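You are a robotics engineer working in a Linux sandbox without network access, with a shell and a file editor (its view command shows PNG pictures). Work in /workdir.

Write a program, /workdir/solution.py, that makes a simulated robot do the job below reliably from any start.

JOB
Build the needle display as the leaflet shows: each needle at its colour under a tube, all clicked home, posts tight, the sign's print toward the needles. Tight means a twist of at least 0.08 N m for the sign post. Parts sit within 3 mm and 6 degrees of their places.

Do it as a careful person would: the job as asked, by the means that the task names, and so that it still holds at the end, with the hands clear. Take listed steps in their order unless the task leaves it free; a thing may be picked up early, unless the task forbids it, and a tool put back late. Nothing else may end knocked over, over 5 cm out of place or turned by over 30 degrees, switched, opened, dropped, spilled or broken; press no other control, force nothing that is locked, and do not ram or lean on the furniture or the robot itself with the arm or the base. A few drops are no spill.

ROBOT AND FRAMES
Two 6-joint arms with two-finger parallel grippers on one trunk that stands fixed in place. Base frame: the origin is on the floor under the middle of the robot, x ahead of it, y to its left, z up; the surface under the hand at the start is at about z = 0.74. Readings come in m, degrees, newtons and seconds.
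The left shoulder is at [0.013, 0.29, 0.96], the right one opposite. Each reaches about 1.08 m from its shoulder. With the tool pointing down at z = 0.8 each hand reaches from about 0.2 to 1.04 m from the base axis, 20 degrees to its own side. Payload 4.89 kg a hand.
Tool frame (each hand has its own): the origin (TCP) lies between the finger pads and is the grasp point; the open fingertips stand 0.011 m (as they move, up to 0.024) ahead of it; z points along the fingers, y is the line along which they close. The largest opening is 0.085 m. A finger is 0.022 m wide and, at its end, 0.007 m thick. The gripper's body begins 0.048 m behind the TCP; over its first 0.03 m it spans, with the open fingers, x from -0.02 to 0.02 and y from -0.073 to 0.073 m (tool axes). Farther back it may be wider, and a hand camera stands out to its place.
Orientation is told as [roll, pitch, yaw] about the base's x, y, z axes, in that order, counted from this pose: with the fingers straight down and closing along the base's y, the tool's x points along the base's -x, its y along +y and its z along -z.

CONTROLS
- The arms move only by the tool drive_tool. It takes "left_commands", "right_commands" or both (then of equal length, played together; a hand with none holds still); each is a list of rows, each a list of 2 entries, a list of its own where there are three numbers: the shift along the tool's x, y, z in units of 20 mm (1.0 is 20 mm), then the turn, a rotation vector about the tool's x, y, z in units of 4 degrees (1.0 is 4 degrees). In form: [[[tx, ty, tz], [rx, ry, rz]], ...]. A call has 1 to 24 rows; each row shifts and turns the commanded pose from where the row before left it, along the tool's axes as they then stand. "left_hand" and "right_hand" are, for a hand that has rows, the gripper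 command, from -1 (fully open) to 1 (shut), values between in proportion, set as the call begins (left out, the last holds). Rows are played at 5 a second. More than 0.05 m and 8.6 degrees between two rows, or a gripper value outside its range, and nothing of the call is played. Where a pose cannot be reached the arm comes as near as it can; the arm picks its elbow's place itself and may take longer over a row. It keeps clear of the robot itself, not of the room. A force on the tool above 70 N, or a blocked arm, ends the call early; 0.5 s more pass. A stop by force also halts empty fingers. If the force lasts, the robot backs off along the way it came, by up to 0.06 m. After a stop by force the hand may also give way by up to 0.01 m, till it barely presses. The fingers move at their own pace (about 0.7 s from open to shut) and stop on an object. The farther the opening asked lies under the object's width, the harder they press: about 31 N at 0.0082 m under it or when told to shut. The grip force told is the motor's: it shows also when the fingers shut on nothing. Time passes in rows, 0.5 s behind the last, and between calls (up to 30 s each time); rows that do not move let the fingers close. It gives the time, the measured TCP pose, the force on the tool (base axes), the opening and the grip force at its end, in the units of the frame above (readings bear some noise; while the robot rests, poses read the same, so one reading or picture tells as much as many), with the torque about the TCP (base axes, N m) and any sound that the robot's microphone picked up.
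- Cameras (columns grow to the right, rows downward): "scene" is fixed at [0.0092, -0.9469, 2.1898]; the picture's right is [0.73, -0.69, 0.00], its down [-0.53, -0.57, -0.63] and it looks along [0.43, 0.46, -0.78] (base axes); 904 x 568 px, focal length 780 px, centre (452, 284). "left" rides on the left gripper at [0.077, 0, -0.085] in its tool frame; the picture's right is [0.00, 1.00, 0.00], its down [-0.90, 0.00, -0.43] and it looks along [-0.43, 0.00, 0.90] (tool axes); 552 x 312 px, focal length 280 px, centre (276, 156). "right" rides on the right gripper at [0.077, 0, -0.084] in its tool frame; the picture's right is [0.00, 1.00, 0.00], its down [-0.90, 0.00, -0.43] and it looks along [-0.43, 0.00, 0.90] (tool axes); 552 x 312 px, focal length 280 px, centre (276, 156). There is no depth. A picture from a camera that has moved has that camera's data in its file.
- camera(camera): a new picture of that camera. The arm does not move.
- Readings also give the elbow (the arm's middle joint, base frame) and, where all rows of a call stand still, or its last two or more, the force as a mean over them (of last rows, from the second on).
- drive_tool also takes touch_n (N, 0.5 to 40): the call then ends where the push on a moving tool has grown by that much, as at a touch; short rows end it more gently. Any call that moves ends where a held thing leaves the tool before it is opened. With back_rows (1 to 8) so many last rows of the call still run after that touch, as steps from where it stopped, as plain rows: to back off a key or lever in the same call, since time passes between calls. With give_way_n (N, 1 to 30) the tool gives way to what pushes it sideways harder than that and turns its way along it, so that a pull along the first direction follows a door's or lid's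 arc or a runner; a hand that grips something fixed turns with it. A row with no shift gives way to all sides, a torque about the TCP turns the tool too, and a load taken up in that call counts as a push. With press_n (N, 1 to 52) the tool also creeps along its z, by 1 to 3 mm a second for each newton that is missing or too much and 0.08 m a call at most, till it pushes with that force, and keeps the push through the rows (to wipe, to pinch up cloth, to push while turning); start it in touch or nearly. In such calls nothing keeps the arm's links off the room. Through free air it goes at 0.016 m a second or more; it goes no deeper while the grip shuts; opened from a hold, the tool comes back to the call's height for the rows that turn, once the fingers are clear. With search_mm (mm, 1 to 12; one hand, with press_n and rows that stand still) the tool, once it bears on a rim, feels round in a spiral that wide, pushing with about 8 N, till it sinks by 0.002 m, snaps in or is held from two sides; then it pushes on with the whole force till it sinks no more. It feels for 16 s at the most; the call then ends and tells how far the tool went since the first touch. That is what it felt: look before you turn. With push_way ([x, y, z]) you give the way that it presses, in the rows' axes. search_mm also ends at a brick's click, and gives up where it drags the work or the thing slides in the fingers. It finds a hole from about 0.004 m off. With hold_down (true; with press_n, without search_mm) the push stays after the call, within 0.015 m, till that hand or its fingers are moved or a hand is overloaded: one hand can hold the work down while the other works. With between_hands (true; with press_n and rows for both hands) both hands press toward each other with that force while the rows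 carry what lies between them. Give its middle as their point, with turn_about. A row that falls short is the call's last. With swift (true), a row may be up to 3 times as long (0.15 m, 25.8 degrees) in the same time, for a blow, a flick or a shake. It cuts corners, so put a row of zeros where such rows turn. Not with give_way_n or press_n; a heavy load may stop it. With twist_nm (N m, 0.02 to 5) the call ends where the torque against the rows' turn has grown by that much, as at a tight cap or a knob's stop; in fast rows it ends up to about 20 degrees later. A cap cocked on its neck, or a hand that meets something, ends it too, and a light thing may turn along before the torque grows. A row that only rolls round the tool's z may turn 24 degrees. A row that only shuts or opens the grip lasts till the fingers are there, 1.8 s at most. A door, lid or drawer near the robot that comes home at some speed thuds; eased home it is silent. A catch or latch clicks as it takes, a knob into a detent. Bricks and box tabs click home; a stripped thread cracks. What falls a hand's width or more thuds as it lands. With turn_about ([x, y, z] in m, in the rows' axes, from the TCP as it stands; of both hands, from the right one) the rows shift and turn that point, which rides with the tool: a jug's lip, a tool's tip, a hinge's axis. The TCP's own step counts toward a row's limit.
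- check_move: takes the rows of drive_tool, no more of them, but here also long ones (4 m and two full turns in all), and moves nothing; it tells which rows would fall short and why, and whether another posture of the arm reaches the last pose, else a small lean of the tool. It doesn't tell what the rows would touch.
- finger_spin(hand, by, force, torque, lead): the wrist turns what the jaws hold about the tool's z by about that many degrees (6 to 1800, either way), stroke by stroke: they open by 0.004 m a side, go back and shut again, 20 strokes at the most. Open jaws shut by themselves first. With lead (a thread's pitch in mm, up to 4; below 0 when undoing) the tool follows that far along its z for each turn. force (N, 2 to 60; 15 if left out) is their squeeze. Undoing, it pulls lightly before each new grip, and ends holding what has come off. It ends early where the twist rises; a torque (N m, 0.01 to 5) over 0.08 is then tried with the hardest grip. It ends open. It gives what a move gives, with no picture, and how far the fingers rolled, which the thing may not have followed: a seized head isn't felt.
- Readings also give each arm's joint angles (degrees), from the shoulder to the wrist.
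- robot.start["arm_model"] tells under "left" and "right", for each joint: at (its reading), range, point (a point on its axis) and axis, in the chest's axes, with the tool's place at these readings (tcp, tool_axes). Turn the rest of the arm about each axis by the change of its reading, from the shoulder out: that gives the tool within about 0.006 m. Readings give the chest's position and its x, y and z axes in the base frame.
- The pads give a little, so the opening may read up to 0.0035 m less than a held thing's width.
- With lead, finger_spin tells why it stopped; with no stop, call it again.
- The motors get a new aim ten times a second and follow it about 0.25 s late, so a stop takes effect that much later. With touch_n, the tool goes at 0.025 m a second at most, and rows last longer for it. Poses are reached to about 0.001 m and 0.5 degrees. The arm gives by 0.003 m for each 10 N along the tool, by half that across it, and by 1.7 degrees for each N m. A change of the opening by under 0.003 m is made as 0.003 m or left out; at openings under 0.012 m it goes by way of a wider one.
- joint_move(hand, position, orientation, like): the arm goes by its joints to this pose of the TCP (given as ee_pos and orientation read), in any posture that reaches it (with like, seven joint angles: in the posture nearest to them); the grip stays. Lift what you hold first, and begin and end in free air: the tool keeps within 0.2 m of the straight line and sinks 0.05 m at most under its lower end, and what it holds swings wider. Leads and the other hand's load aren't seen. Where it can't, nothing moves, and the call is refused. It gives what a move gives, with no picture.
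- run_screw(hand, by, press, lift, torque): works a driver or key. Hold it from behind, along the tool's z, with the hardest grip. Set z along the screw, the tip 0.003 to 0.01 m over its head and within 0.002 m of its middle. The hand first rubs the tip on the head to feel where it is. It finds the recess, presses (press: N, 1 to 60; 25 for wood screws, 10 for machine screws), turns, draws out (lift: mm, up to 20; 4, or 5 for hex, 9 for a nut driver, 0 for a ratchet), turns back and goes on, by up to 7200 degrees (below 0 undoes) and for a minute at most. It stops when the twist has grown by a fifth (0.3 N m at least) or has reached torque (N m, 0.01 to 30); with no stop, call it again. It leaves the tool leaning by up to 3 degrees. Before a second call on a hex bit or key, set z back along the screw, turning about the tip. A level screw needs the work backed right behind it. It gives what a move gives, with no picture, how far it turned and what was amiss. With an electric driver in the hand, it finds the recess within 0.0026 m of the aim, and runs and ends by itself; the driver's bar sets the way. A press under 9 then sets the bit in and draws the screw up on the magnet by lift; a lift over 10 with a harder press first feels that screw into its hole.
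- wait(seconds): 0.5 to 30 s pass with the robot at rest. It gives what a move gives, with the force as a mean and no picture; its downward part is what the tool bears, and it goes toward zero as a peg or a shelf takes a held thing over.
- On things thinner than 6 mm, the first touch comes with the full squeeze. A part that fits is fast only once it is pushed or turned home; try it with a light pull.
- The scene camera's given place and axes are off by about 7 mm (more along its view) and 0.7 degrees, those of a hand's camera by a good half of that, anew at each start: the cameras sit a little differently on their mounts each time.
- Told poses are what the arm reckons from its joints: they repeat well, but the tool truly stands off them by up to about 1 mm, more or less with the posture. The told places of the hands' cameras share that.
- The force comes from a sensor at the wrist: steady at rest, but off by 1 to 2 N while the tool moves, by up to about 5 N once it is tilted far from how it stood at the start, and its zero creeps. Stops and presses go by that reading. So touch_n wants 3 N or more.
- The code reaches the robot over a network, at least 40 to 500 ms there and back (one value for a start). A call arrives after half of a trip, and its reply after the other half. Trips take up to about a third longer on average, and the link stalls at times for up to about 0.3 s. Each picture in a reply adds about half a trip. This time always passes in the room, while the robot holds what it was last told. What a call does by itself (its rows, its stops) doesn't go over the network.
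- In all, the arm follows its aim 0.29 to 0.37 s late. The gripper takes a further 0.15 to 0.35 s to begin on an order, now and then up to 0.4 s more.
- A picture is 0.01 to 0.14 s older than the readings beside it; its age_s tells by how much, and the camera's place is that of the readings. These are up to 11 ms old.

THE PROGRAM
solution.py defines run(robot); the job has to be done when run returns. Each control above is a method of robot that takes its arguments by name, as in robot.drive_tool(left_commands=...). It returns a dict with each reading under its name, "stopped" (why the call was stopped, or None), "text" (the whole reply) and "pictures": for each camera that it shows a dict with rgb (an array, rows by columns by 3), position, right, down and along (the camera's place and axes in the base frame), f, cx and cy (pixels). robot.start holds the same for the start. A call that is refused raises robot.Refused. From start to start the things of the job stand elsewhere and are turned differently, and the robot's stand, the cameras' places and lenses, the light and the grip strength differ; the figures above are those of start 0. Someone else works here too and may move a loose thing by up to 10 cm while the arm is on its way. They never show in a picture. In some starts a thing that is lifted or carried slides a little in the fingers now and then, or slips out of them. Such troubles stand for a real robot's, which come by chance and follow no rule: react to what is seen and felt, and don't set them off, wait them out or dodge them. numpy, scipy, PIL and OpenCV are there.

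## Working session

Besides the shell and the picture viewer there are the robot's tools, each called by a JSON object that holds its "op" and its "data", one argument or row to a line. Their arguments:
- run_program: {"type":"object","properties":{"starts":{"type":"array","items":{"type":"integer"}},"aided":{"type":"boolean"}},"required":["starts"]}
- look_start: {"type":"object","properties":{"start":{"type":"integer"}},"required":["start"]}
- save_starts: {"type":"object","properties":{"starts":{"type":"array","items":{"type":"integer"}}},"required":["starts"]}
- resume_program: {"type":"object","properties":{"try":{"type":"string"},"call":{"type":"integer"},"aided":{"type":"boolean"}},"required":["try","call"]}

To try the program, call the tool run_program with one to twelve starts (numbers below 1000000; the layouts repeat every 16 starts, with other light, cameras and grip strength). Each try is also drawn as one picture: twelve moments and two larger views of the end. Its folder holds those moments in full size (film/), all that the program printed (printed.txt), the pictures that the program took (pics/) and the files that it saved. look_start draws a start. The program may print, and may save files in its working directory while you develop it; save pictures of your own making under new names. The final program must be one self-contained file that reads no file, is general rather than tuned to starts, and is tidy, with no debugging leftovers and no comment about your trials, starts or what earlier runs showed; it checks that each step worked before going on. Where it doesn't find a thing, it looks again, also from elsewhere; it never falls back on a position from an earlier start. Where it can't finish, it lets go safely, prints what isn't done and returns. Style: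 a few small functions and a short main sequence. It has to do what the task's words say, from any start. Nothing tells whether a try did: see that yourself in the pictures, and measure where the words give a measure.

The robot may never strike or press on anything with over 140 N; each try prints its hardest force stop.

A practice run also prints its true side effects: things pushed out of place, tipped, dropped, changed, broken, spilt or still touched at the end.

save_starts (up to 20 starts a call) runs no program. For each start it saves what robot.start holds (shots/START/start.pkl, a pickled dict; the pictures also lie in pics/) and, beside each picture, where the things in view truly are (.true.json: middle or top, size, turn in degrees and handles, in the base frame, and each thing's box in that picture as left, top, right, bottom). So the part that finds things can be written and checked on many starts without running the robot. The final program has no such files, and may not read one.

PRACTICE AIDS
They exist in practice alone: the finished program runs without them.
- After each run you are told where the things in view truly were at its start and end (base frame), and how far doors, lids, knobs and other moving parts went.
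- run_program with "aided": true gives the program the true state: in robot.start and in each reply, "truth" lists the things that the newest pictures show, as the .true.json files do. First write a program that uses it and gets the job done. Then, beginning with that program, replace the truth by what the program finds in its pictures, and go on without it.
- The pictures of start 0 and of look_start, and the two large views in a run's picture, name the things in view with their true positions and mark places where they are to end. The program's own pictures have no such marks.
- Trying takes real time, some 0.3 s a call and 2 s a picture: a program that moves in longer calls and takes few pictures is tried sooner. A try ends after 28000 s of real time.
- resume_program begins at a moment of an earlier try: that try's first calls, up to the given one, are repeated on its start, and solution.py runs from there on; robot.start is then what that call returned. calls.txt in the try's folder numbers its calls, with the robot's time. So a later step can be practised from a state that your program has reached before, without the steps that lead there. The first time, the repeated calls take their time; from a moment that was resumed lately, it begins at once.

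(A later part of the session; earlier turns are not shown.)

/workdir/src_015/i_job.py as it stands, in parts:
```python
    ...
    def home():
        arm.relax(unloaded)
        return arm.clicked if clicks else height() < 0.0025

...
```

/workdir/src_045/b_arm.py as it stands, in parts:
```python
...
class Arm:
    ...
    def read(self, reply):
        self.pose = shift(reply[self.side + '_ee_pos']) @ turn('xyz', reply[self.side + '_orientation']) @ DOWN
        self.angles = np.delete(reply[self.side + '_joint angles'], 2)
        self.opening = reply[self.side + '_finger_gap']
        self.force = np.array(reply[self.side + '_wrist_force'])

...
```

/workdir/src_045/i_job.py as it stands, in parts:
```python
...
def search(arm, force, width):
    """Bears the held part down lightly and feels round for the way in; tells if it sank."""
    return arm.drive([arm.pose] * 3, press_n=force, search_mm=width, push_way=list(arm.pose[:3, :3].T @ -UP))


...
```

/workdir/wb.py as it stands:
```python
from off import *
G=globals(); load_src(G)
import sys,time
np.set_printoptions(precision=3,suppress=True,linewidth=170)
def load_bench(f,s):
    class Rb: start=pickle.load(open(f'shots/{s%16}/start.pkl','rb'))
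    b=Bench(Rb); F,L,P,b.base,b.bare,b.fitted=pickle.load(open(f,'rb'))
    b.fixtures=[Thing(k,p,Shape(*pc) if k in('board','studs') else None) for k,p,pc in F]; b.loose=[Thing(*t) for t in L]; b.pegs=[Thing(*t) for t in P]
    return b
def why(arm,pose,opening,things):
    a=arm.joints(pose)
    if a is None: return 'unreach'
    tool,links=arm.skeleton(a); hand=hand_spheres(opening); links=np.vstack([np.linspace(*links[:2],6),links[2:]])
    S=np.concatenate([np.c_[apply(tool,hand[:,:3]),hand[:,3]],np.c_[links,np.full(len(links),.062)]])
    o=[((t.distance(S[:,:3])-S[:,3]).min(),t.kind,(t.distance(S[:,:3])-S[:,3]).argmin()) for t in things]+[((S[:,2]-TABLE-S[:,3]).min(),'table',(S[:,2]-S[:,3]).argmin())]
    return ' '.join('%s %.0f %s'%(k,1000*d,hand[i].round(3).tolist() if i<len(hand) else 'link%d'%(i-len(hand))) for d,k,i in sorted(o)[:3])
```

{"op": "run_program", "data": {
  "starts": [192,193,194,195,196,197],
  "aided": false
}}

```text
start 192: the program ran to its end; ended at 1758 s after 699 calls; force stops 0; side effects: none; picture: runs/045_start192/film.png
truly, at the start (base frame, m): header sign middle [0.705, -0.053, 0.757], turned -76.0 degrees; white sample needle middle [0.84, 0.243, 0.779], turned -83.0 degrees; pink sample needle middle [0.787, 0.214, 0.779], turned -83.0 degrees; yellow sample needle middle [0.845, 0.198, 0.779], turned -83.0 degrees; green sample needle middle [0.776, 0.304, 0.779], turned -83.0 degrees; blue sample needle middle [0.792, 0.17, 0.779], turned -83.0 degrees; purple sample needle middle [0.781, 0.259, 0.779], turned -83.0 degrees; orange sample needle middle [0.835, 0.288, 0.779], turned -83.0 degrees; cover tube middle [0.677, -0.341, 0.752], turned -166.0 degrees; cover tube middle [0.634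, -0.391, 0.752], turned -15.0 degrees; cover tube middle [0.689, -0.477, 0.752], turned 179.0 degrees; cover tube middle [0.663, -0.512, 0.752], turned 179.0 degrees; cover tube middle [0.782, -0.288, 0.752], turned 46.0 degrees; cover tube middle [0.799, -0.387, 0.764], turned 99.0 degrees; cover tube middle [0.796, -0.495, 0.764], turned -120.0 degrees; sign post middle [0.954, -0.354, 0.805], turned -69.0 degrees
truly, at the end (base frame, m): header sign middle [0.877, -0.1, 0.876], turned -90.0 degrees; white sample needle middle [0.835, 0.026, 0.799], turned -88.0 degrees; pink sample needle middle [0.835, -0.016, 0.799], turned -96.0 degrees; yellow sample needle middle [0.835, -0.058, 0.799], turned -134.0 degrees; green sample needle middle [0.836, -0.1, 0.799], turned -101.0 degrees; blue sample needle middle [0.836, -0.142, 0.799], turned -132.0 degrees; purple sample needle middle [0.836, -0.184, 0.799], turned -51.0 degrees; orange sample needle middle [0.836, -0.226, 0.799], turned -103.0 degrees; cover tube middle [0.836, -0.1, 0.802], turned -59.0 degrees; cover tube middle [0.835, -0.016, 0.802], turned -121.0 degrees; cover tube middle [0.836, -0.226, 0.802], turned 151.0 degrees; cover tube middle [0.836, -0.184, 0.802], turned 166.0 degrees; cover tube middle [0.835, 0.026, 0.802], turned -119.0 degrees; cover tube middle [0.835, -0.058, 0.802], turned -58.0 degrees; cover tube middle [0.836, -0.142, 0.802], turned -89.0 degrees; sign post middle [0.876, 0.058, 0.815], turned -40.0 degrees
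Setback: a part is not where it was.

start 193: the program ran to its end; ended at 1638 s after 710 calls; force stops 0; side effects: none; picture: runs/045_start193/film.png
truly, at the start (base frame, m): header sign middle [0.62, -0.054, 0.757], turned 92.0 degrees; white sample needle middle [0.903, 0.409, 0.779], turned -92.0 degrees; pink sample needle middle [0.846, 0.389, 0.779], turned -92.0 degrees; yellow sample needle middle [0.902, 0.364, 0.779], turned -92.0 degrees; green sample needle middle [0.85, 0.479, 0.779], turned -92.0 degrees; blue sample needle middle [0.845, 0.344, 0.779], turned -92.0 degrees; purple sample needle middle [0.848, 0.434, 0.779], turned -92.0 degrees; orange sample needle middle [0.905, 0.454, 0.779], turned -92.0 degrees; cover tube middle [0.695, -0.157, 0.764], turned -112.0 degrees; cover tube middle [0.702, -0.222, 0.789], turned -80.0 degrees; cover tube middle [0.748, -0.322, 0.764], turned 170.0 degrees; cover tube middle [0.754, -0.429, 0.752], turned 158.0 degrees; cover tube middle [0.799, -0.167, 0.759], turned 128.0 degrees; cover tube middle [0.816, -0.218, 0.759], turned 143.0 degrees; cover tube middle [0.793, -0.305, 0.764], turned 164.0 degrees; sign post middle [0.864, -0.171, 0.805], turned -80.0 degrees
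truly, at the end (base frame, m): header sign middle [0.876, 0.05, 0.876], turned -90.0 degrees; white sample needle middle [0.834, 0.176, 0.799], turned -125.0 degrees; pink sample needle middle [0.834, 0.134, 0.799], turned -125.0 degrees; yellow sample needle middle [0.834, 0.092, 0.799], turned -126.0 degrees; green sample needle middle [0.834, 0.05, 0.799], turned -126.0 degrees; blue sample needle middle [0.835, 0.008, 0.799], turned -124.0 degrees; purple sample needle middle [0.835, -0.034, 0.799], turned 174.0 degrees; cover tube middle [0.835, 0.008, 0.802], turned -89.0 degrees; cover tube middle [0.834, 0.176, 0.802], turned -50.0 degrees; cover tube middle [0.834, 0.05, 0.802], turned -120.0 degrees; cover tube middle [0.834, 0.134, 0.802], turned -105.0 degrees; cover tube middle [0.835, -0.034, 0.802], turned -179.0 degrees; cover tube middle [0.835, -0.076, 0.802], turned 30.0 degrees; cover tube middle [0.834, 0.092, 0.802], turned -105.0 degrees; sign post middle [0.877, -0.108, 0.815], turned -81.0 degrees; sign post middle [0.876, 0.208, 0.815], turned -51.0 degrees
Setback: a part slipped out of the fingers.

start 194: the program ran to its end; ended at 2079 s after 1092 calls; force stops 0; side effects: none; picture: runs/045_start194/film.png
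truly, at the start (base frame, m): header sign middle [0.708, 0.022, 0.757], turned -78.0 degrees; white sample needle middle [0.903, 0.401, 0.779], turned -70.0 degrees; pink sample needle middle [0.859, 0.36, 0.779], turned -70.0 degrees; yellow sample needle middle [0.919, 0.358, 0.779], turned -70.0 degrees; green sample needle middle [0.827, 0.445, 0.779], turned -70.0 degrees; blue sample needle middle [0.874, 0.318, 0.779], turned -70.0 degrees; purple sample needle middle [0.843, 0.402, 0.779], turned -70.0 degrees; orange sample needle middle [0.888, 0.443, 0.779], turned -70.0 degrees; cover tube middle [0.724, -0.164, 0.752], turned 103.0 degrees; cover tube middle [0.721, -0.2, 0.752], turned -61.0 degrees; cover tube middle [0.782, -0.288, 0.789], turned -90.0 degrees; cover tube middle [0.708, -0.319, 0.752], turned -34.0 degrees; cover tube middle [0.836, -0.16, 0.762], turned -14.0 degrees; cover tube middle [0.904, -0.242, 0.761], turned 158.0 degrees; cover tube middle [0.887, -0.289, 0.752], turned 0.0 degrees; sign post middle [0.95, -0.22, 0.805], turned -90.0 degrees
truly, at the end (base frame, m): header sign middle [0.925, 0.05, 0.876], turned -90.0 degrees; white sample needle middle [0.883, 0.176, 0.799], turned -87.0 degrees; pink sample needle middle [0.883, 0.134, 0.799], turned -84.0 degrees; yellow sample needle middle [0.883, 0.092, 0.799], turned -118.0 degrees; green sample needle middle [0.883, 0.05, 0.799], turned -92.0 degrees; blue sample needle middle [0.883, 0.008, 0.799], turned -125.0 degrees; purple sample needle middle [0.883, -0.034, 0.799], turned -38.0 degrees; orange sample needle middle [0.883, -0.076, 0.799], turned -100.0 degrees; cover tube middle [0.883, 0.008, 0.802], turned 94.0 degrees; cover tube middle [0.883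, -0.034, 0.802], turned 62.0 degrees; cover tube middle [0.883, 0.176, 0.802], turned -54.0 degrees; cover tube middle [0.883, 0.134, 0.802], turned 43.0 degrees; cover tube middle [0.883, 0.092, 0.802], turned -90.0 degrees; cover tube middle [0.883, 0.05, 0.802], turned -118.0 degrees; cover tube middle [0.883, -0.076, 0.802], turned 149.0 degrees; sign post middle [0.925, -0.108, 0.815], turned -59.0 degrees
Setback: the right post is not in its hole.

start 195: the program ran to its end; ended at 1694 s after 656 calls; force stops 0; side effects: none; picture: runs/045_start195/film.png
truly, at the start (base frame, m): header sign middle [0.707, -0.057, 0.757], turned -110.0 degrees; white sample needle middle [0.86, 0.27, 0.779], turned -89.0 degrees; pink sample needle middle [0.805, 0.247, 0.779], turned -89.0 degrees; yellow sample needle middle [0.861, 0.225, 0.779], turned -89.0 degrees; green sample needle middle [0.803, 0.337, 0.779], turned -89.0 degrees; blue sample needle middle [0.806, 0.202, 0.779], turned -89.0 degrees; purple sample needle middle [0.804, 0.292, 0.779], turned -89.0 degrees; orange sample needle middle [0.859, 0.315, 0.779], turned -89.0 degrees; cover tube middle [0.63, -0.262, 0.752], turned 112.0 degrees; cover tube middle [0.643, -0.327, 0.752], turned 147.0 degrees; cover tube middle [0.658, -0.391, 0.761], turned 109.0 degrees; cover tube middle [0.717, -0.545, 0.752], turned -136.0 degrees; cover tube middle [0.733, -0.33, 0.764], turned -18.0 degrees; cover tube middle [0.829, -0.406, 0.752], turned 137.0 degrees; cover tube middle [0.763, -0.479, 0.752], turned -86.0 degrees; sign post middle [1.041, -0.214, 0.805], turned -107.0 degrees
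truly, at the end (base frame, m): header sign middle [0.878, -0.051, 0.876], turned -90.0 degrees; white sample needle middle [0.835, 0.076, 0.799], turned -92.0 degrees; pink sample needle middle [0.835, 0.034, 0.799], turned -104.0 degrees; yellow sample needle middle [0.835, -0.008, 0.799], turned -176.0 degrees; green sample needle middle [0.835, -0.05, 0.799], turned 1.0 degrees; blue sample needle middle [0.835, -0.092, 0.799], turned -134.0 degrees; purple sample needle middle [0.835, -0.134, 0.799], turned -118.0 degrees; orange sample needle middle [0.836, -0.176, 0.799], turned -119.0 degrees; cover tube middle [0.835, -0.092, 0.802], turned -77.0 degrees; cover tube middle [0.835, 0.076, 0.802], turned -91.0 degrees; cover tube middle [0.835, 0.034, 0.802], turned -148.0 degrees; cover tube middle [0.835, -0.008, 0.802], turned 146.0 degrees; cover tube middle [0.835, -0.134, 0.802], turned 166.0 degrees; cover tube middle [0.836, -0.176, 0.802], turned 90.0 degrees; cover tube middle [0.835, -0.05, 0.802], turned 27.0 degrees; sign post middle [0.878, -0.208, 0.815], turned -107.0 degrees
Setback: a part slipped out of the fingers.

start 196: the program ran to its end; ended at 1676 s after 695 calls; force stops 0; side effects: none; picture: runs/045_start196/film.png
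truly, at the start (base frame, m): header sign middle [0.67, -0.058, 0.757], turned -103.0 degrees; white sample needle middle [0.807, 0.288, 0.779], turned -55.0 degrees; pink sample needle middle [0.774, 0.238, 0.779], turned -55.0 degrees; yellow sample needle middle [0.833, 0.251, 0.779], turned -55.0 degrees; green sample needle middle [0.723, 0.312, 0.779], turned -55.0 degrees; blue sample needle middle [0.8, 0.201, 0.779], turned -55.0 degrees; purple sample needle middle [0.748, 0.275, 0.779], turned -55.0 degrees; orange sample needle middle [0.782, 0.325, 0.779], turned -55.0 degrees; cover tube middle [0.779, -0.283, 0.752], turned 112.0 degrees; cover tube middle [0.757, -0.385, 0.764], turned -18.0 degrees; cover tube middle [0.726, -0.432, 0.789], turned -96.0 degrees; cover tube middle [0.7, -0.523, 0.752], turned -33.0 degrees; cover tube middle [0.833, -0.346, 0.752], turned 3.0 degrees; cover tube middle [0.828, -0.442, 0.752], turned -16.0 degrees; cover tube middle [0.871, -0.425, 0.752], turned 25.0 degrees; sign post middle [0.924, -0.282, 0.805], turned -73.0 degrees
truly, at the end (base frame, m): header sign middle [0.875, -0.05, 0.876], turned -91.0 degrees; white sample needle middle [0.835, 0.076, 0.799], turned -73.0 degrees; pink sample needle middle [0.834, 0.034, 0.799], turned -74.0 degrees; yellow sample needle middle [0.834, -0.008, 0.799], turned -39.0 degrees; green sample needle middle [0.833, -0.05, 0.799], turned -87.0 degrees; blue sample needle middle [0.833, -0.092, 0.799], turned -54.0 degrees; purple sample needle middle [0.832, -0.134, 0.799], turned -54.0 degrees; orange sample needle middle [0.831, -0.176, 0.799], turned -70.0 degrees; cover tube middle [0.834, 0.034, 0.802], turned -104.0 degrees; cover tube middle [0.833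, -0.05, 0.802], turned -105.0 degrees; cover tube middle [0.835, 0.076, 0.802], turned -47.0 degrees; cover tube middle [0.834, -0.008, 0.802], turned -94.0 degrees; cover tube middle [0.833, -0.092, 0.802], turned -165.0 degrees; cover tube middle [0.831, -0.176, 0.802], turned -179.0 degrees; cover tube middle [0.832, -0.134, 0.802], turned -144.0 degrees; sign post middle [0.877, 0.108, 0.815], turned -43.0 degrees
Setback: a part is not where it was.

start 197: the program ran to its end; ended at 1397 s after 572 calls; force stops 0; side effects: none; picture: runs/045_start197/film.png
truly, at the start (base frame, m): header sign middle [0.668, 0.134, 0.757], turned -75.0 degrees; white sample needle middle [0.898, 0.334, 0.779], turned -61.0 degrees; pink sample needle middle [0.86, 0.287, 0.779], turned -61.0 degrees; yellow sample needle middle [0.92, 0.295, 0.779], turned -61.0 degrees; green sample needle middle [0.817, 0.366, 0.779], turned -61.0 degrees; blue sample needle middle [0.882, 0.248, 0.779], turned -61.0 degrees; purple sample needle middle [0.838, 0.327, 0.779], turned -61.0 degrees; orange sample needle middle [0.876, 0.373, 0.779], turned -61.0 degrees; cover tube middle [0.744, -0.202, 0.752], turned 75.0 degrees; cover tube middle [0.64, -0.269, 0.752], turned -1.0 degrees; cover tube middle [0.655, -0.325, 0.752], turned 106.0 degrees; cover tube middle [0.654, -0.383, 0.752], turned -163.0 degrees; cover tube middle [0.755, -0.163, 0.752], turned 49.0 degrees; cover tube middle [0.818, -0.342, 0.789], turned -99.0 degrees; cover tube middle [0.79, -0.387, 0.764], turned -27.0 degrees; sign post middle [0.915, -0.307, 0.805], turned -102.0 degrees
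truly, at the end (base frame, m): header sign middle [0.878, 0.001, 0.876], turned -90.0 degrees; white sample needle middle [0.837, 0.126, 0.799], turned -81.0 degrees; pink sample needle middle [0.836, 0.084, 0.799], turned -81.0 degrees; yellow sample needle middle [0.836, 0.042, 0.799], turned -46.0 degrees; green sample needle middle [0.836, 0.0, 0.799], turned -79.0 degrees; blue sample needle middle [0.836, -0.042, 0.799], turned -59.0 degrees; purple sample needle middle [0.835, -0.084, 0.799], turned -61.0 degrees; orange sample needle middle [0.835, -0.126, 0.799], turned -97.0 degrees; cover tube middle [0.836, -0.042, 0.802], turned 93.0 degrees; cover tube middle [0.835, -0.084, 0.802], turned -141.0 degrees; cover tube middle [0.836, 0.084, 0.802], turned -139.0 degrees; cover tube middle [0.836, 0.042, 0.802], turned -139.0 degrees; cover tube middle [0.836, 0.0, 0.802], turned -101.0 degrees; cover tube middle [0.837, 0.126, 0.802], turned -69.0 degrees; cover tube middle [0.835, -0.126, 0.802], turned -180.0 degrees; sign post middle [0.879, 0.158, 0.815], turned -70.0 degrees
```

```bash
cd /workdir && cat endv.py && python3 endv.py runs/045_start19* && ls runs/045_start194 && ls runs/045_start194/film && cat runs/045_start194/printed.txt
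```

```text
import sys,glob,cv2,numpy as np
rows=[]
for d in sys.argv[1:]:
    p=sorted(glob.glob(d+'/pics/*.png'),key=lambda f:int(f.split('/')[-1].split('_')[0]))
    a=cv2.imread(sorted(glob.glob(d+'/film/11_*'))[0])
    a=cv2.resize(a,(int(a.shape[1]*312/a.shape[0]),312))
    hand=[x for x in p if 'scene' not in x][-2:]
    r=np.hstack([a]+[cv2.resize(cv2.imread(x),(552,312)) for x in hand])
    cv2.putText(r,d.split('/')[-1],(4,18),0,.6,(0,255,255),2)
    rows.append(r)
cv2.imwrite('view/end.png',np.vstack(rows))
calls.txt
film
film.png
pics
printed.txt
solution.py
00_0s.png
01_54s.png
02_94s.png
03_197s.png
04_311s.png
05_481s.png
06_681s.png
07_972s.png
08_1206s.png
09_1487s.png
10_1746s.png
11_2079s.png
Setback: the right post is not in its hole.
```

View /workdir/view/end.png

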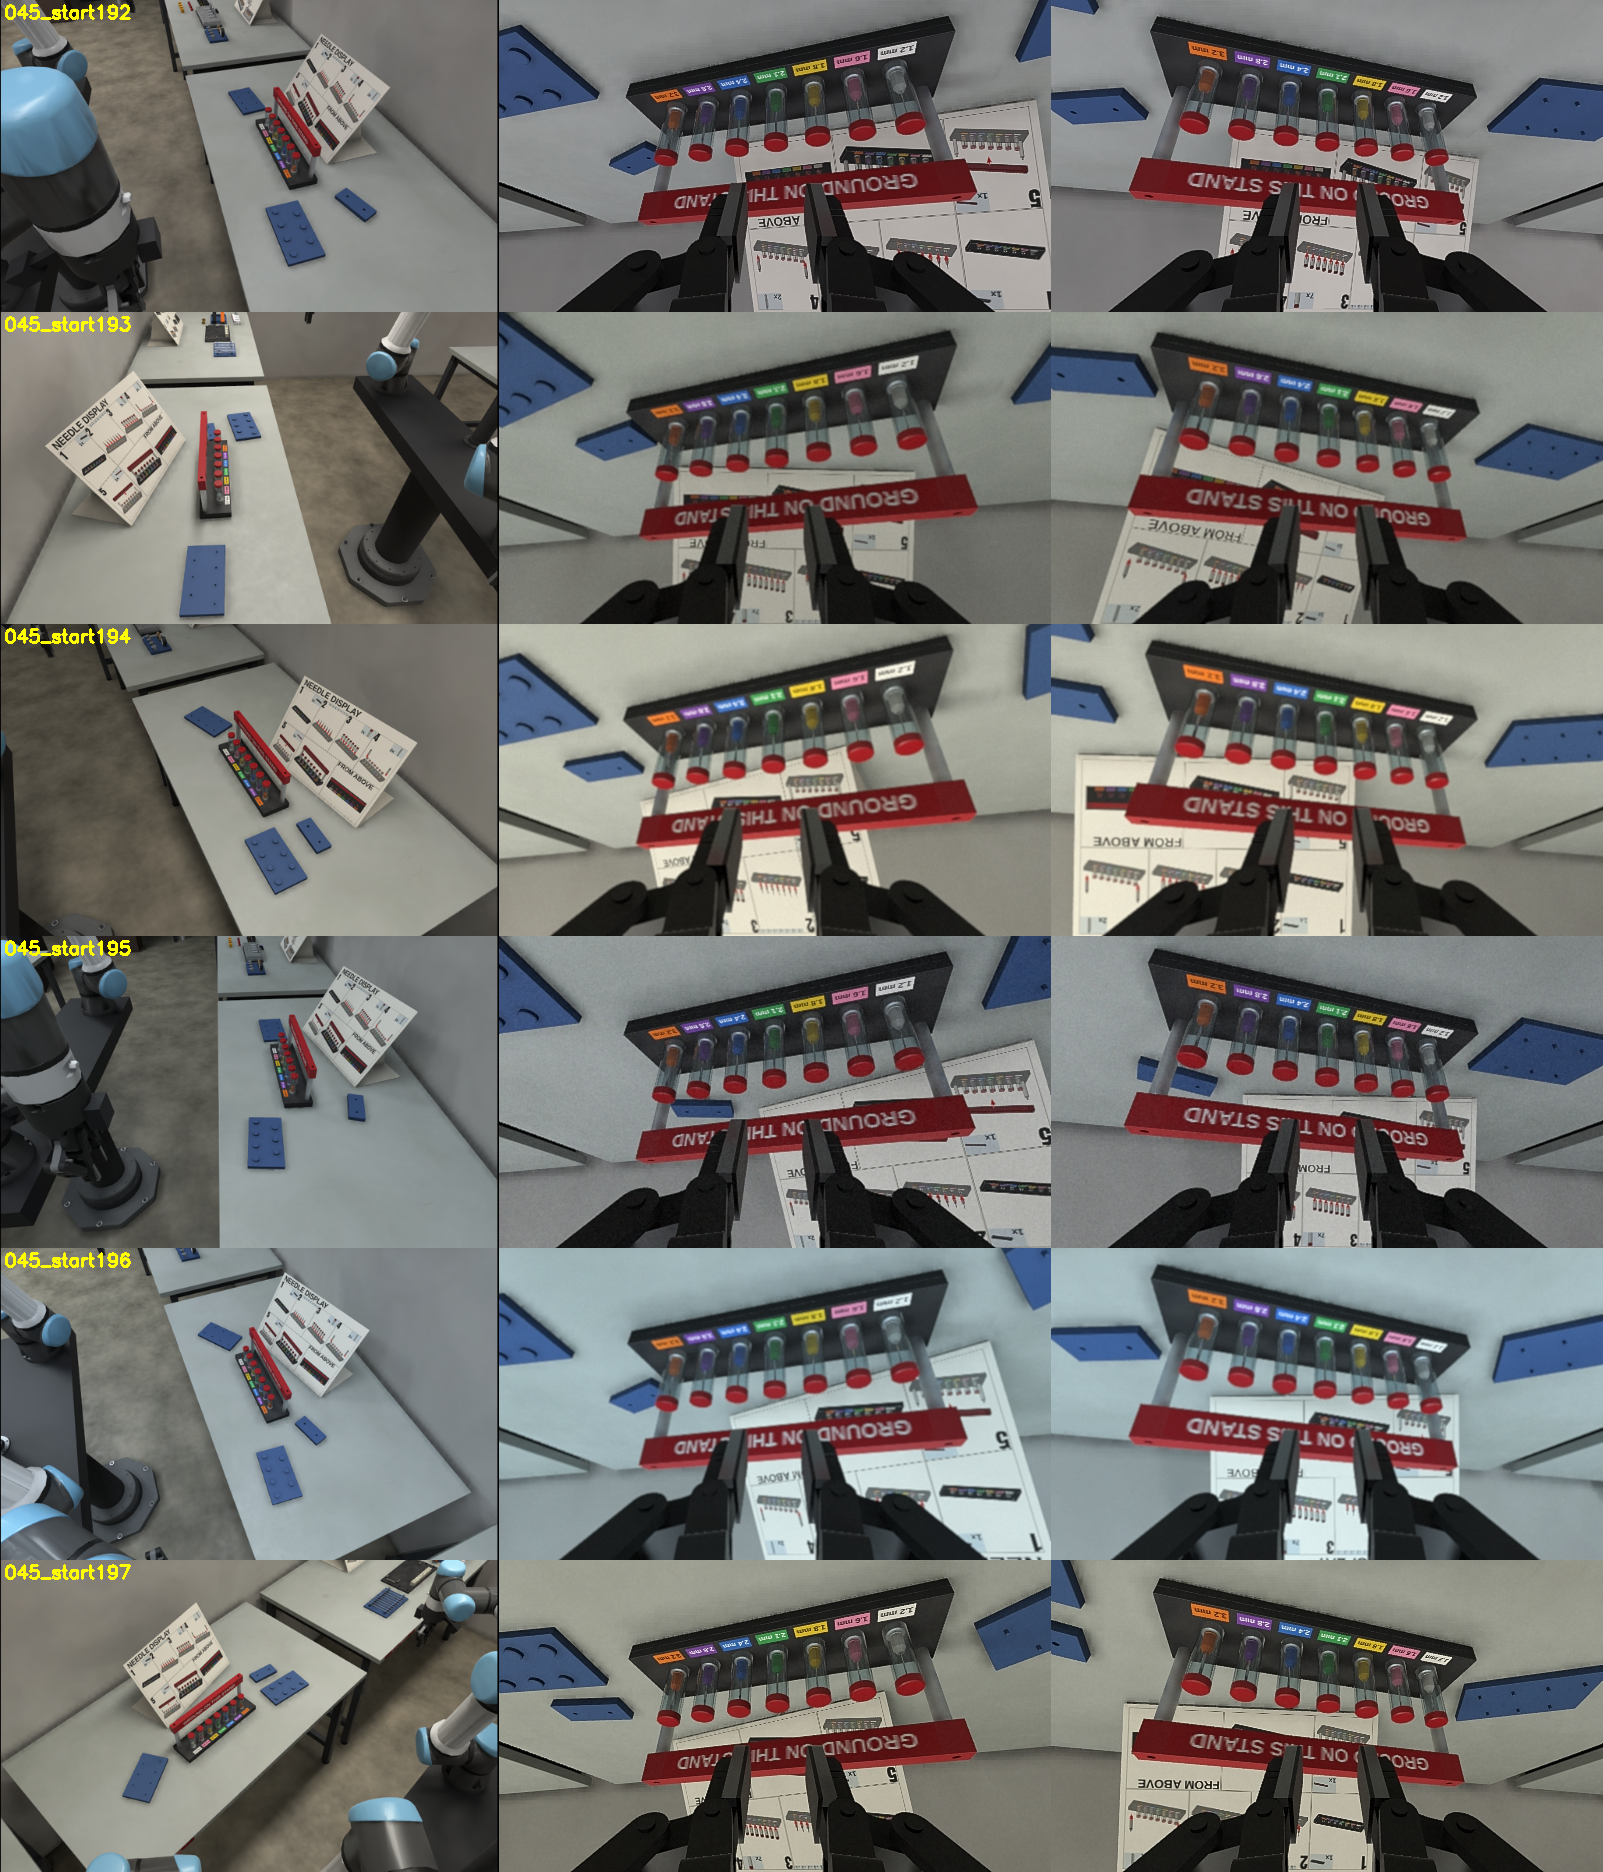

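```bash
cd /workdir && awk '{k=$4; if(k=="camera"){ if(n>12) print "drives",first"-"last,"n="n, "t",t0"-"t1; n=0; print $0} else {if(n==0){first=$1;t0=$2}; last=$1;t1=$2;n++}} END{print "drives",first"-"last,n}' runs/045_start194/calls.txt | awk '$1=="drives" || $2>900' | tail -75; ls runs/045_start194/pics | grep png | tail -50 | tr '\n' ' '
```

```text
drives 265-280 n=16 t 619.5-651.2
drives 307-320 n=14 t 741.4-769.0
drives 326-338 n=13 t 781.9-804.0
drives 352-367 n=16 t 861.8-894.8
370 900.3 s camera
372 905.6 s camera
382 924.1 s camera
388 939.3 s camera
390 943.7 s camera
392 949.3 s camera
402 974.3 s camera
411 1017.0 s camera
413 1018.8 s camera
drives 414-426 n=13 t 1020.0-1045.8
427 1045.9 s camera
429 1051.0 s camera
431 1056.2 s camera
443 1076.5 s camera
451 1110.2 s camera
453 1112.6 s camera
455 1118.5 s camera
457 1122.9 s camera
459 1127.1 s camera
drives 460-472 n=13 t 1128.2-1149.5
473 1149.6 s camera
drives 474-489 n=16 t 1150.8-1183.9
490 1184.0 s camera
drives 491-536 n=46 t 1187.7-1310.0
537 1310.1 s camera
539 1314.8 s camera
541 1319.5 s camera
554 1335.0 s camera
drives 555-865 n=311 t 1336.3-1649.0
866 1649.2 s camera
drives 867-879 n=13 t 1653.3-1673.4
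880 1673.6 s camera
882 1676.8 s camera
884 1679.7 s camera
886 1682.3 s camera
888 1685.2 s camera
890 1688.0 s camera
892 1690.0 s camera
894 1692.8 s camera
896 1695.8 s camera
901 1709.6 s camera
903 1712.8 s camera
905 1715.7 s camera
907 1718.3 s camera
909 1721.2 s camera
911 1724.0 s camera
913 1726.0 s camera
915 1728.8 s camera
917 1731.6 s camera
919 1746.5 s camera
921 1748.8 s camera
923 1751.5 s camera
925 1753.9 s camera
930 1775.9 s camera
932 1780.3 s camera
drives 933-946 n=14 t 1781.5-1808.2
947 1808.3 s camera
949 1813.5 s camera
952 1820.2 s camera
963 1838.0 s camera
drives 964-1001 n=38 t 1839.4-1881.4
1002 1881.5 s camera
drives 1003-1063 n=61 t 1886.0-2027.5
1064 2027.7 s camera
1066 2030.8 s camera
1068 2036.2 s camera
1081 2054.6 s camera
1088 2068.4 s camera
1090 2070.8 s camera
drives 1091-1092 2
416_right.png 418_right.png 420_right.png 431_right.png 437_right.png 439_right.png 441_right.png 452_right.png 461_right.png 463_right.png 478_right.png 480_right.png 482_right.png 494_right.png 503_right.png 505_right.png 507_right.png 509_right.png 511_right.png 526_right.png 543_left.png 592_right.png 594_right.png 596_right.png 609_right.png 926_right.png 940_right.png 942_right.png 944_right.png 946_right.png 948_right.png 950_right.png 952_right.png 954_right.png 956_right.png 961_left.png 963_left.png 965_left.png 967_left.png 969_left.png 971_left.png 973_left.png 975_left.png 977_left.png 980_left.png 982_left.png 984_left.png 986_left.png 991_right.png 993_right.png 
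```

```bash
cd /workdir && ls runs/045_start194/pics | grep png | sort -n | tail -42 | tr '\n' ' '; python3 - <<'EOF'
import cv2,numpy as np,glob
d='runs/045_start194/pics/'
fs=sorted(glob.glob(d+'*.png'),key=lambda f:int(f.split('/')[-1].split('_')[0]))
sel=[f for f in fs if 590<=int(f.split('/')[-1].split('_')[0])<=926]+[f for f in fs if int(f.split('/')[-1].split('_')[0])>=991][:7]
ims=[]
for f in sel:
    im=cv2.imread(f); cv2.putText(im,f.split('/')[-1],(4,18),0,.6,(0,255,255),2); ims.append(im)
while len(ims)%3: ims.append(0*ims[0])
cv2.imwrite('view/x.png',np.vstack([np.hstack(ims[i:i+3]) for i in range(0,len(ims),3)]))
EOF
```

```text
526_right.png 543_left.png 592_right.png 594_right.png 596_right.png 609_right.png 926_right.png 940_right.png 942_right.png 944_right.png 946_right.png 948_right.png 950_right.png 952_right.png 954_right.png 956_right.png 961_left.png 963_left.png 965_left.png 967_left.png 969_left.png 971_left.png 973_left.png 975_left.png 977_left.png 980_left.png 982_left.png 984_left.png 986_left.png 991_right.png 993_right.png 1008_right.png 1010_right.png 1013_right.png 1024_right.png 1064_right.png 1127_left.png 1129_left.png 1131_left.png 1145_left.png 1152_left.png 1154_left.png 
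```

View /workdir/view/x.png

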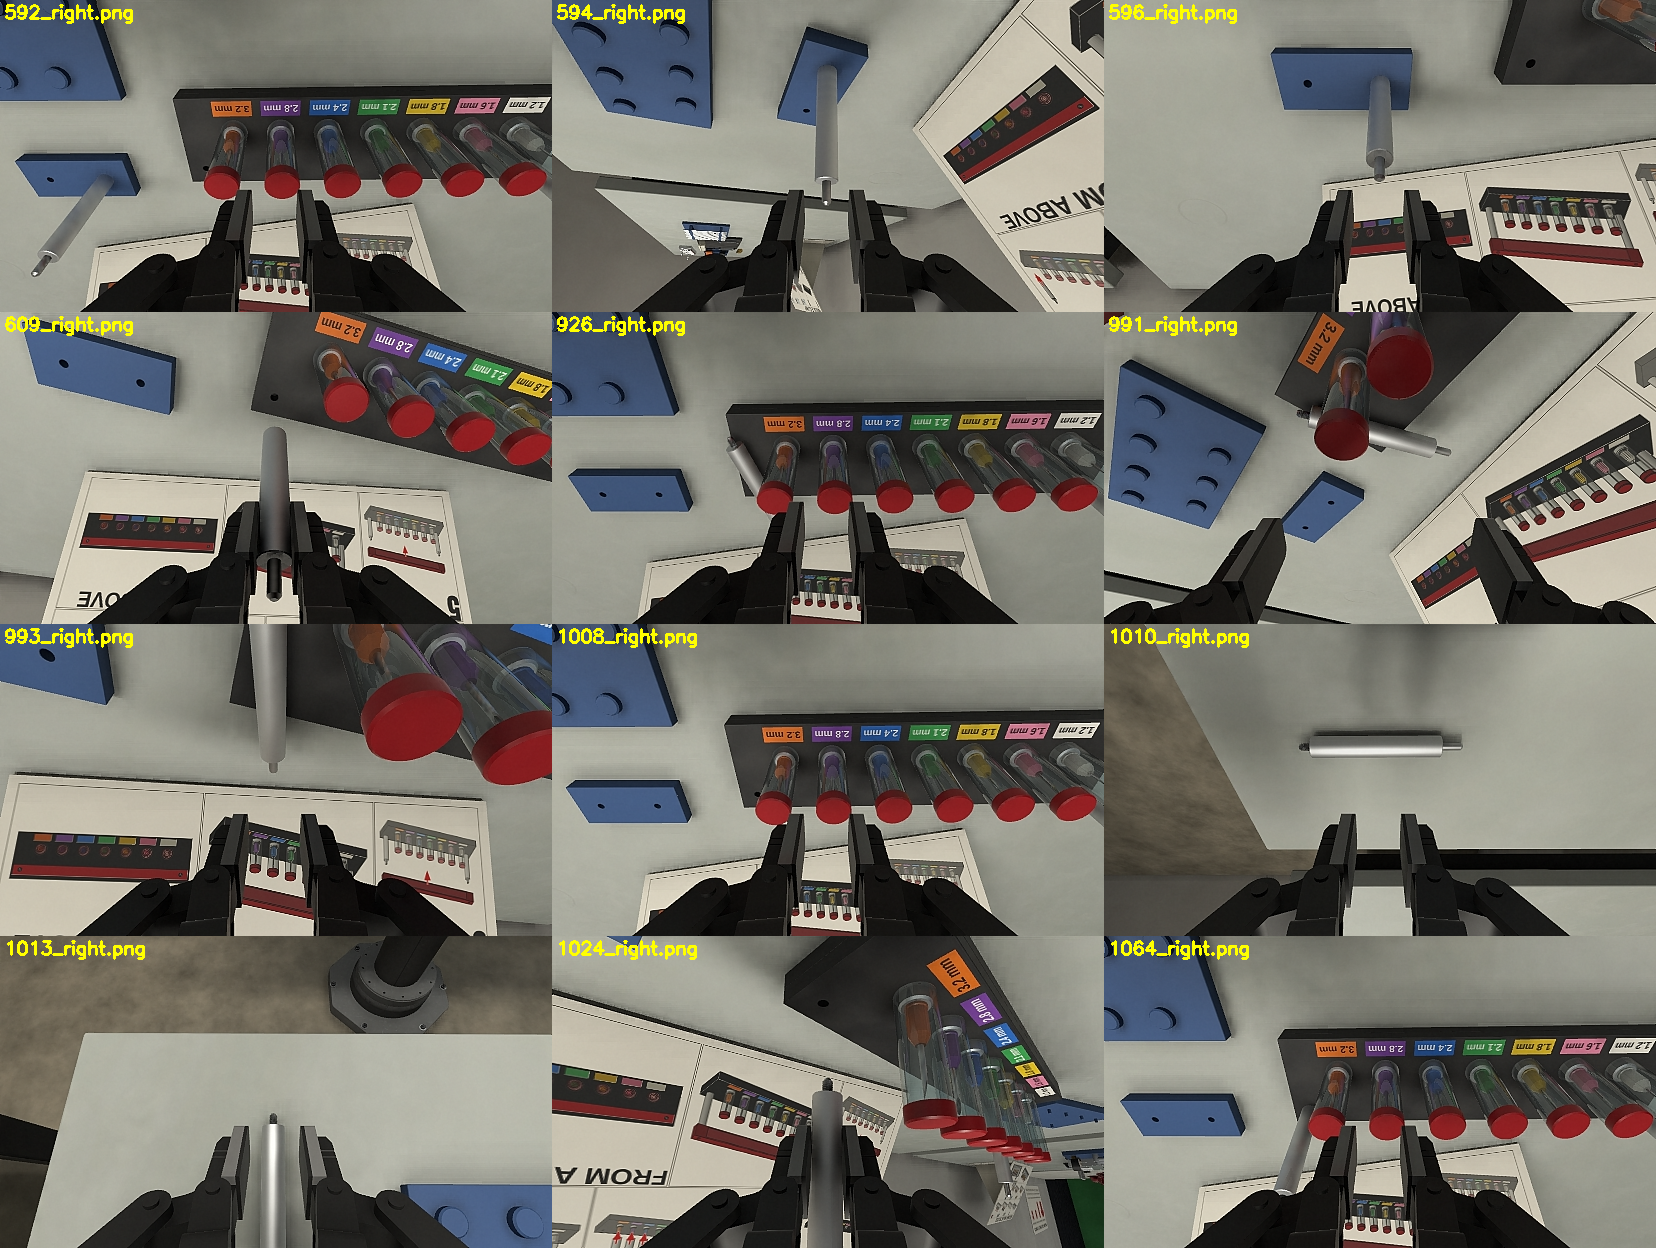

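```bash
cd /workdir && python3 - <<'EOF'
import glob,re
for f in sorted(glob.glob('runs/0[2-4]*/log.txt')):
    L=open(f).read().split('\n')
    for i,l in enumerate(L):
        m=re.search(r'choose (left|right)_post (\w+) insert from (\S+) (\w+) lean (\d+)',l)
        if not m: continue
        held='';n=0;home='';close=''
        for k in L[i+1:]:
            if 'choose' in k or 'survey' in k: break
            if 'close' in k: close=k.split('deg')[1].strip()
            if 'held' in k: held=k.strip(); n=0
            if "touch_n" in k: n+=1
            if 'home' in k.lower(): home=k.strip(); break
        if home: print(f[5:-8],m[1][0],m[2][0],m[4][0],m[5],'|',close.replace('tilt ','').replace('err ',''),'|',held.replace('held err ','').replace('tilt ',''),'| n',n,home.replace('home ',''))
EOF
python3 - <<'EOF'
import glob
# longest runs of drive calls in the unaided tries
for d in sorted(glob.glob('/workdir/runs/03[789]_*')+glob.glob('/workdir/runs/045_*')):
    n=0;o=[]
    for l in open(d+'/calls.txt'):
        w=l.split()
        if w[-1]=='camera':
            if n>13 and float(w[1])>950: o.append((int(w[0])-n,n))
            n=0
        else: n+=1
    print(d[-12:],[x for x in o if x[1]>24])
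EOF
```

```text
020_start80 l r s 15 | [1,-2,-0] 0/0 | [1,-0,-0] 0/0 | n 8 [0.3,1.9,-0.1]
020_start80 r r s 15 | (no truth) | held (no truth) | n 5 [0.8,1.5,-0.4]
020_start82 l r s 45 | (no truth) | held (no truth) | n 4 [-1.1,-0.4,0.1]
020_start82 r r s 15 | [-1,-1,-0] 0/0 | [-1,-1,-0] 0/0 | n 2 [-0.9,-1.0,0.0]
020_start83 l r s 25 | (no truth) | held (no truth) | n 5 [0.7,1.6,0.1]
020_start83 r r s 25 | [1,-1,-0] 0/0 | [1,0,-0] 0/1 | n 2 [0.1,0.9,0.2]
020_start87 l r s 25 | [2,1,-0] 0/0 | [2,1,0] 0/0 | n 2 [0.7,0.1,0.2]
020_start87 r r s 15 | (no truth) | held (no truth) | n 7 [1.0,-1.0,0.3]
020_start88 l r s 35 | [-0,-0,-0] 0/0 | [-1,0,-1] 0/0 | n 2 [0.3,0.2,-0.1]
020_start88 r r s 15 | (no truth) | held (no truth) | n 2 [-0.2,0.5,0.0]
020_start92 l r s 25 | [1,1,-0] 0/0 | [-0,1,-0] 0/0 | n 3 [-1.3,-0.5,-0.0]
020_start92 r r s 15 | (no truth) | held (no truth) | n 4 [-0.7,-1.7,0.1]
037_start140 [(496, 43), (565, 40)]
037_start141 [(495, 46), (566, 46)]
037_start142 [(746, 46), (817, 46)]
037_start143 [(489, 46), (568, 40)]
037_start144 [(465, 41), (507, 43), (574, 43)]
037_start145 [(512, 43), (583, 45)]
038_start146 [(491, 43), (567, 62)]
038_start147 [(445, 43), (529, 43), (637, 26)]
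038_start148 [(575, 43), (648, 40)]
038_start149 [(498, 43), (542, 46), (624, 44)]
038_start150 [(480, 26), (507, 43), (581, 43)]
038_start151 [(465, 46), (538, 43)]
039_start152 []
039_start153 [(512, 46), (583, 47)]
039_start154 [(425, 472), (981, 46), (1076, 41)]
039_start155 [(416, 46), (495, 46)]
039_start168 [(498, 59), (588, 59)]
039_start171 [(421, 46), (483, 495), (1074, 46)]
039_start174 [(551, 46), (623, 43)]
039_start177 [(556, 43), (625, 49)]
045_start192 [(557, 45), (631, 40)]
045_start193 [(557, 46), (634, 45)]
045_start194 [(491, 46), (555, 311), (964, 38), (1003, 61)]
045_start195 [(512, 44), (583, 42)]
045_start196 [(554, 44), (626, 43)]
045_start197 [(423, 43), (499, 46)]Traceback (most recent call last):
  File "<stdin>", line 10, in <module>
IndexError: list index out of range
```

```bash
cd /workdir && python3 - <<'EOF'
import glob,re
for f in sorted(glob.glob('runs/0[2-4]*/log.txt')):
    L=open(f).read().split('\n')
    for i,l in enumerate(L):
        m=re.search(r'choose (left|right)_post (\w+) insert from (\S+) (\w+) lean (\d+)',l)
        if not m: continue
        held='';n=0;home='';close=''
        for k in L[i+1:]:
            if 'choose' in k or 'survey' in k: break
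            if 'deg' in k and k.startswith('  close'): close=k.split('deg')[1].strip()
            if 'held' in k: held=k.strip(); n=0
            if "touch_n" in k: n+=1
            if 'home' in k.lower(): home=k.strip(); break
        if home and f>'runs/021' and (n>7 or 'err' in held): print(f[5:-8],m[1][0],m[2][0],m[4][0],m[5],'|',close.replace('tilt ','').replace('err ',''),'|',held.replace('held err ','').replace('tilt ',''),'| n',n,home.replace('home ',''))
EOF
cat un.py; python3 - <<'EOF'
import cv2,numpy as np,glob
ims=[]
for d,call in (('039_start154',424),('039_start171',482),('045_start194',554),('045_start194',473),('039_start171',407),('045_start197',409)):
    cams=[int(l.split()[0]) for l in open('/workdir/runs/'+d+'/calls.txt') if l.split()[-1]=='camera']
    fs=sorted(glob.glob('/workdir/runs/'+d+'/pics/*.png'),key=lambda f:int(f.split('/')[-1].split('_')[0])); fs=[f for f in fs if not f.split('/')[-1].startswith('000')]
    k=max(i for i,c in enumerate(cams) if c<=call); print(d,call,cams[k-3:k+3],fs[k],len(cams),len(fs))
    im=cv2.imread(fs[k]); cv2.putText(im,d+' %d'%cams[k],(4,18),0,.6,(0,255,255),2); ims.append(im)
cv2.imwrite('/workdir/view/x.png',np.vstack([np.hstack(ims[i:i+3]) for i in range(0,len(ims),3)]))
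EOF
```

```text
023_start100 l r s 25 | [1,-2,-0] 0/0 | [1,-0,0] 0/0 | n 5 [1.2,1.5,0.2]
023_start101 l r s 25 | [-1,-1,-0] 0/0 | [-2,-1,-0] 0/0 | n 2 [0.1,-0.1,0.3]
023_start102 l r s 25 | [1,-2,-0] 0/0 | [1,-0,1] 0/0 | n 2 [-0.0,1.1,0.4]
023_start106 l r s 15 | (no truth) | held (no truth) | n 37 !! NOT HOME [-2.9,3.8,4.3]
023_start106 l r s 25 | [-2,0,-0] 0/0 | [-2,-0,-0] 0/0 | n 37 !! NOT HOME [-2.6,4.1,3.1]
023_start106 r r l 38 | [-2,-2,0] 90/90 | [-0,-1,-1] 0/1 | n 5 [1.7,0.4,-1.4]
023_start107 l r s 25 | [1,-1,-0] 0/0 | [1,0,0] 0/0 | n 2 [0.4,0.8,0.4]
023_start109 r r s 15 | [-0,0,-0] 0/0 | [0,0,1] 0/0 | n 2 [-0.0,-0.5,0.6]
023_start97 r r s 15 | [0,-1,-0] 0/0 | [-0,-0,-1] 0/0 | n 3 [-0.1,1.2,-0.0]
031_start110 l r s 25 | [-1,-1,-0] 0/0 | [-1,-1,-0] 0/0 | n 2 [-0.0,-0.2,-0.1]
031_start111 r r s 15 | [-1,-1,-0] 0/0 | [0,-0,1] 0/0 | n 2 [0.7,0.3,0.9]
031_start112 l r s 25 | [2,-2,-0] 0/0 | [0,0,2] 0/0 | n 3 [-0.1,0.9,3.1]
031_start113 r r s 15 | [-0,1,-0] 0/0 | [1,-0,-0] 0/1 | n 2 [0.8,-1.6,-0.2]
031_start114 r r s 15 | [1,-0,-0] 0/0 | [1,0,0] 0/0 | n 2 [0.4,0.1,-0.1]
031_start115 r r s 25 | [2,-1,-0] 0/0 | [1,-0,0] 0/0 | n 2 [0.2,0.5,0.1]
036_start118 l r s 25 | [-0,-1,-0] 0/0 | [0,0,1] 0/0 | n 2 [0.4,0.1,0.3]
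036_start121 r r s 15 | [0,-1,-0] 0/0 | [-0,0,-1] 0/0 | n 5 [0.9,1.2,-0.1]
036_start128 l r s 15 | [-0,-0,-0] 0/0 | [0,-1,-0] 0/1 | n 2 [0.5,-0.8,0.2]
036_start129 r r s 15 | [1,2,-0] 0/0 | [0,-0,-0] 0/0 | n 2 [0.5,-1.1,-0.2]
036_start130 r r s 15 | [0,0,-0] 0/0 | [0,1,-1] 1/0 | n 2 [-0.2,-0.7,-0.2]
036_start136 l r s 35 | [0,1,-0] 0/0 | [-1,-1,0] 0/1 | n 4 [-1.6,-2.0,1.6]
042_start178 r r l 52 | [0,-0,0] 90/90 | [-0,1,0] 0/0 | n 12 [-0.3,-0.0,0.1]
042_start180 l r s 25 | [-1,-0,-0] 0/0 | [-0,-1,0] 0/0 | n 2 [0.4,0.2,0.1]
042_start186 l r s 15 | [1,0,-0] 0/0 | [1,1,-0] 0/0 | n 5 [0.6,1.2,0.2]
042_start189 l r s 25 | [-1,1,-0] 0/0 | [-1,0,-0] 0/1 | n 2 [0.6,-0.9,-0.3]
"""offline: views of an unaided run"""
from wb import *
def pics(d):
    out=[]
    for f in sorted(glob.glob(d+'/pics/*.json'),key=lambda f:int(f.split('/')[-1].split('_')[0])):
        n,side=f.split('/')[-1][:-5].split('_')
        if side!='scene' and int(n)>0: out.append((int(n),side,f))
    return out
def load(f):
    j=json.load(open(f)); j['rgb']=cv2.imread(f[:-5]+'.png')[...,::-1].copy(); return j
class Un:
    def __init__(s,d):
        s.P=pics(d); s.arms={k:fake_arm(G,k) for k in('left','right')}
        for k,a in s.arms.items():
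            V=[mkview(G,load(f),a) for n,side,f in s.P if side==k and n<70][:12]; a.camera_error=calibrate(V)[0]
    def views(s,lo,hi,opening=.085):
        out=[]
        for n,side,f in s.P:
            if lo<=n<=hi:
                s.arms[side].opening=opening; v=mkview(G,load(f),s.arms[side]); v.n=n; v.side=side; out.append(v)
        return out
def offline_survey(views,fitted,s=0,leaflet=None):
    class Rb: start=pickle.load(open(f'shots/{s%16}/start.pkl','rb'))
    b=Bench(Rb); b.fitted={n:SEATS[n] for n in fitted}
    for a in b.arms: a.camera_error=np.ones(6)
    it=iter([views,[]]); G['sweep']=lambda *a:next(it); survey(b,[0]); return b
039_start154 424 [410, 412, 414, 424, 897, 899] /workdir/runs/039_start154/pics/475_right.png 134 134
039_start171 482 [467, 469, 471, 482, 978, 980] /workdir/runs/039_start171/pics/534_right.png 130 130
045_start194 554 [537, 539, 541, 554, 866, 880] /workdir/runs/045_start194/pics/609_right.png 137 137
045_start194 473 [455, 457, 459, 473, 490, 537] /workdir/runs/045_start194/pics/526_right.png 137 137
039_start171 407 [381, 383, 385, 392, 420, 467] /workdir/runs/039_start171/pics/441_right.png 130 130
045_start197 409 [388, 390, 392, 405, 422, 466] /workdir/runs/045_start197/pics/457_right.png 102 102
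```

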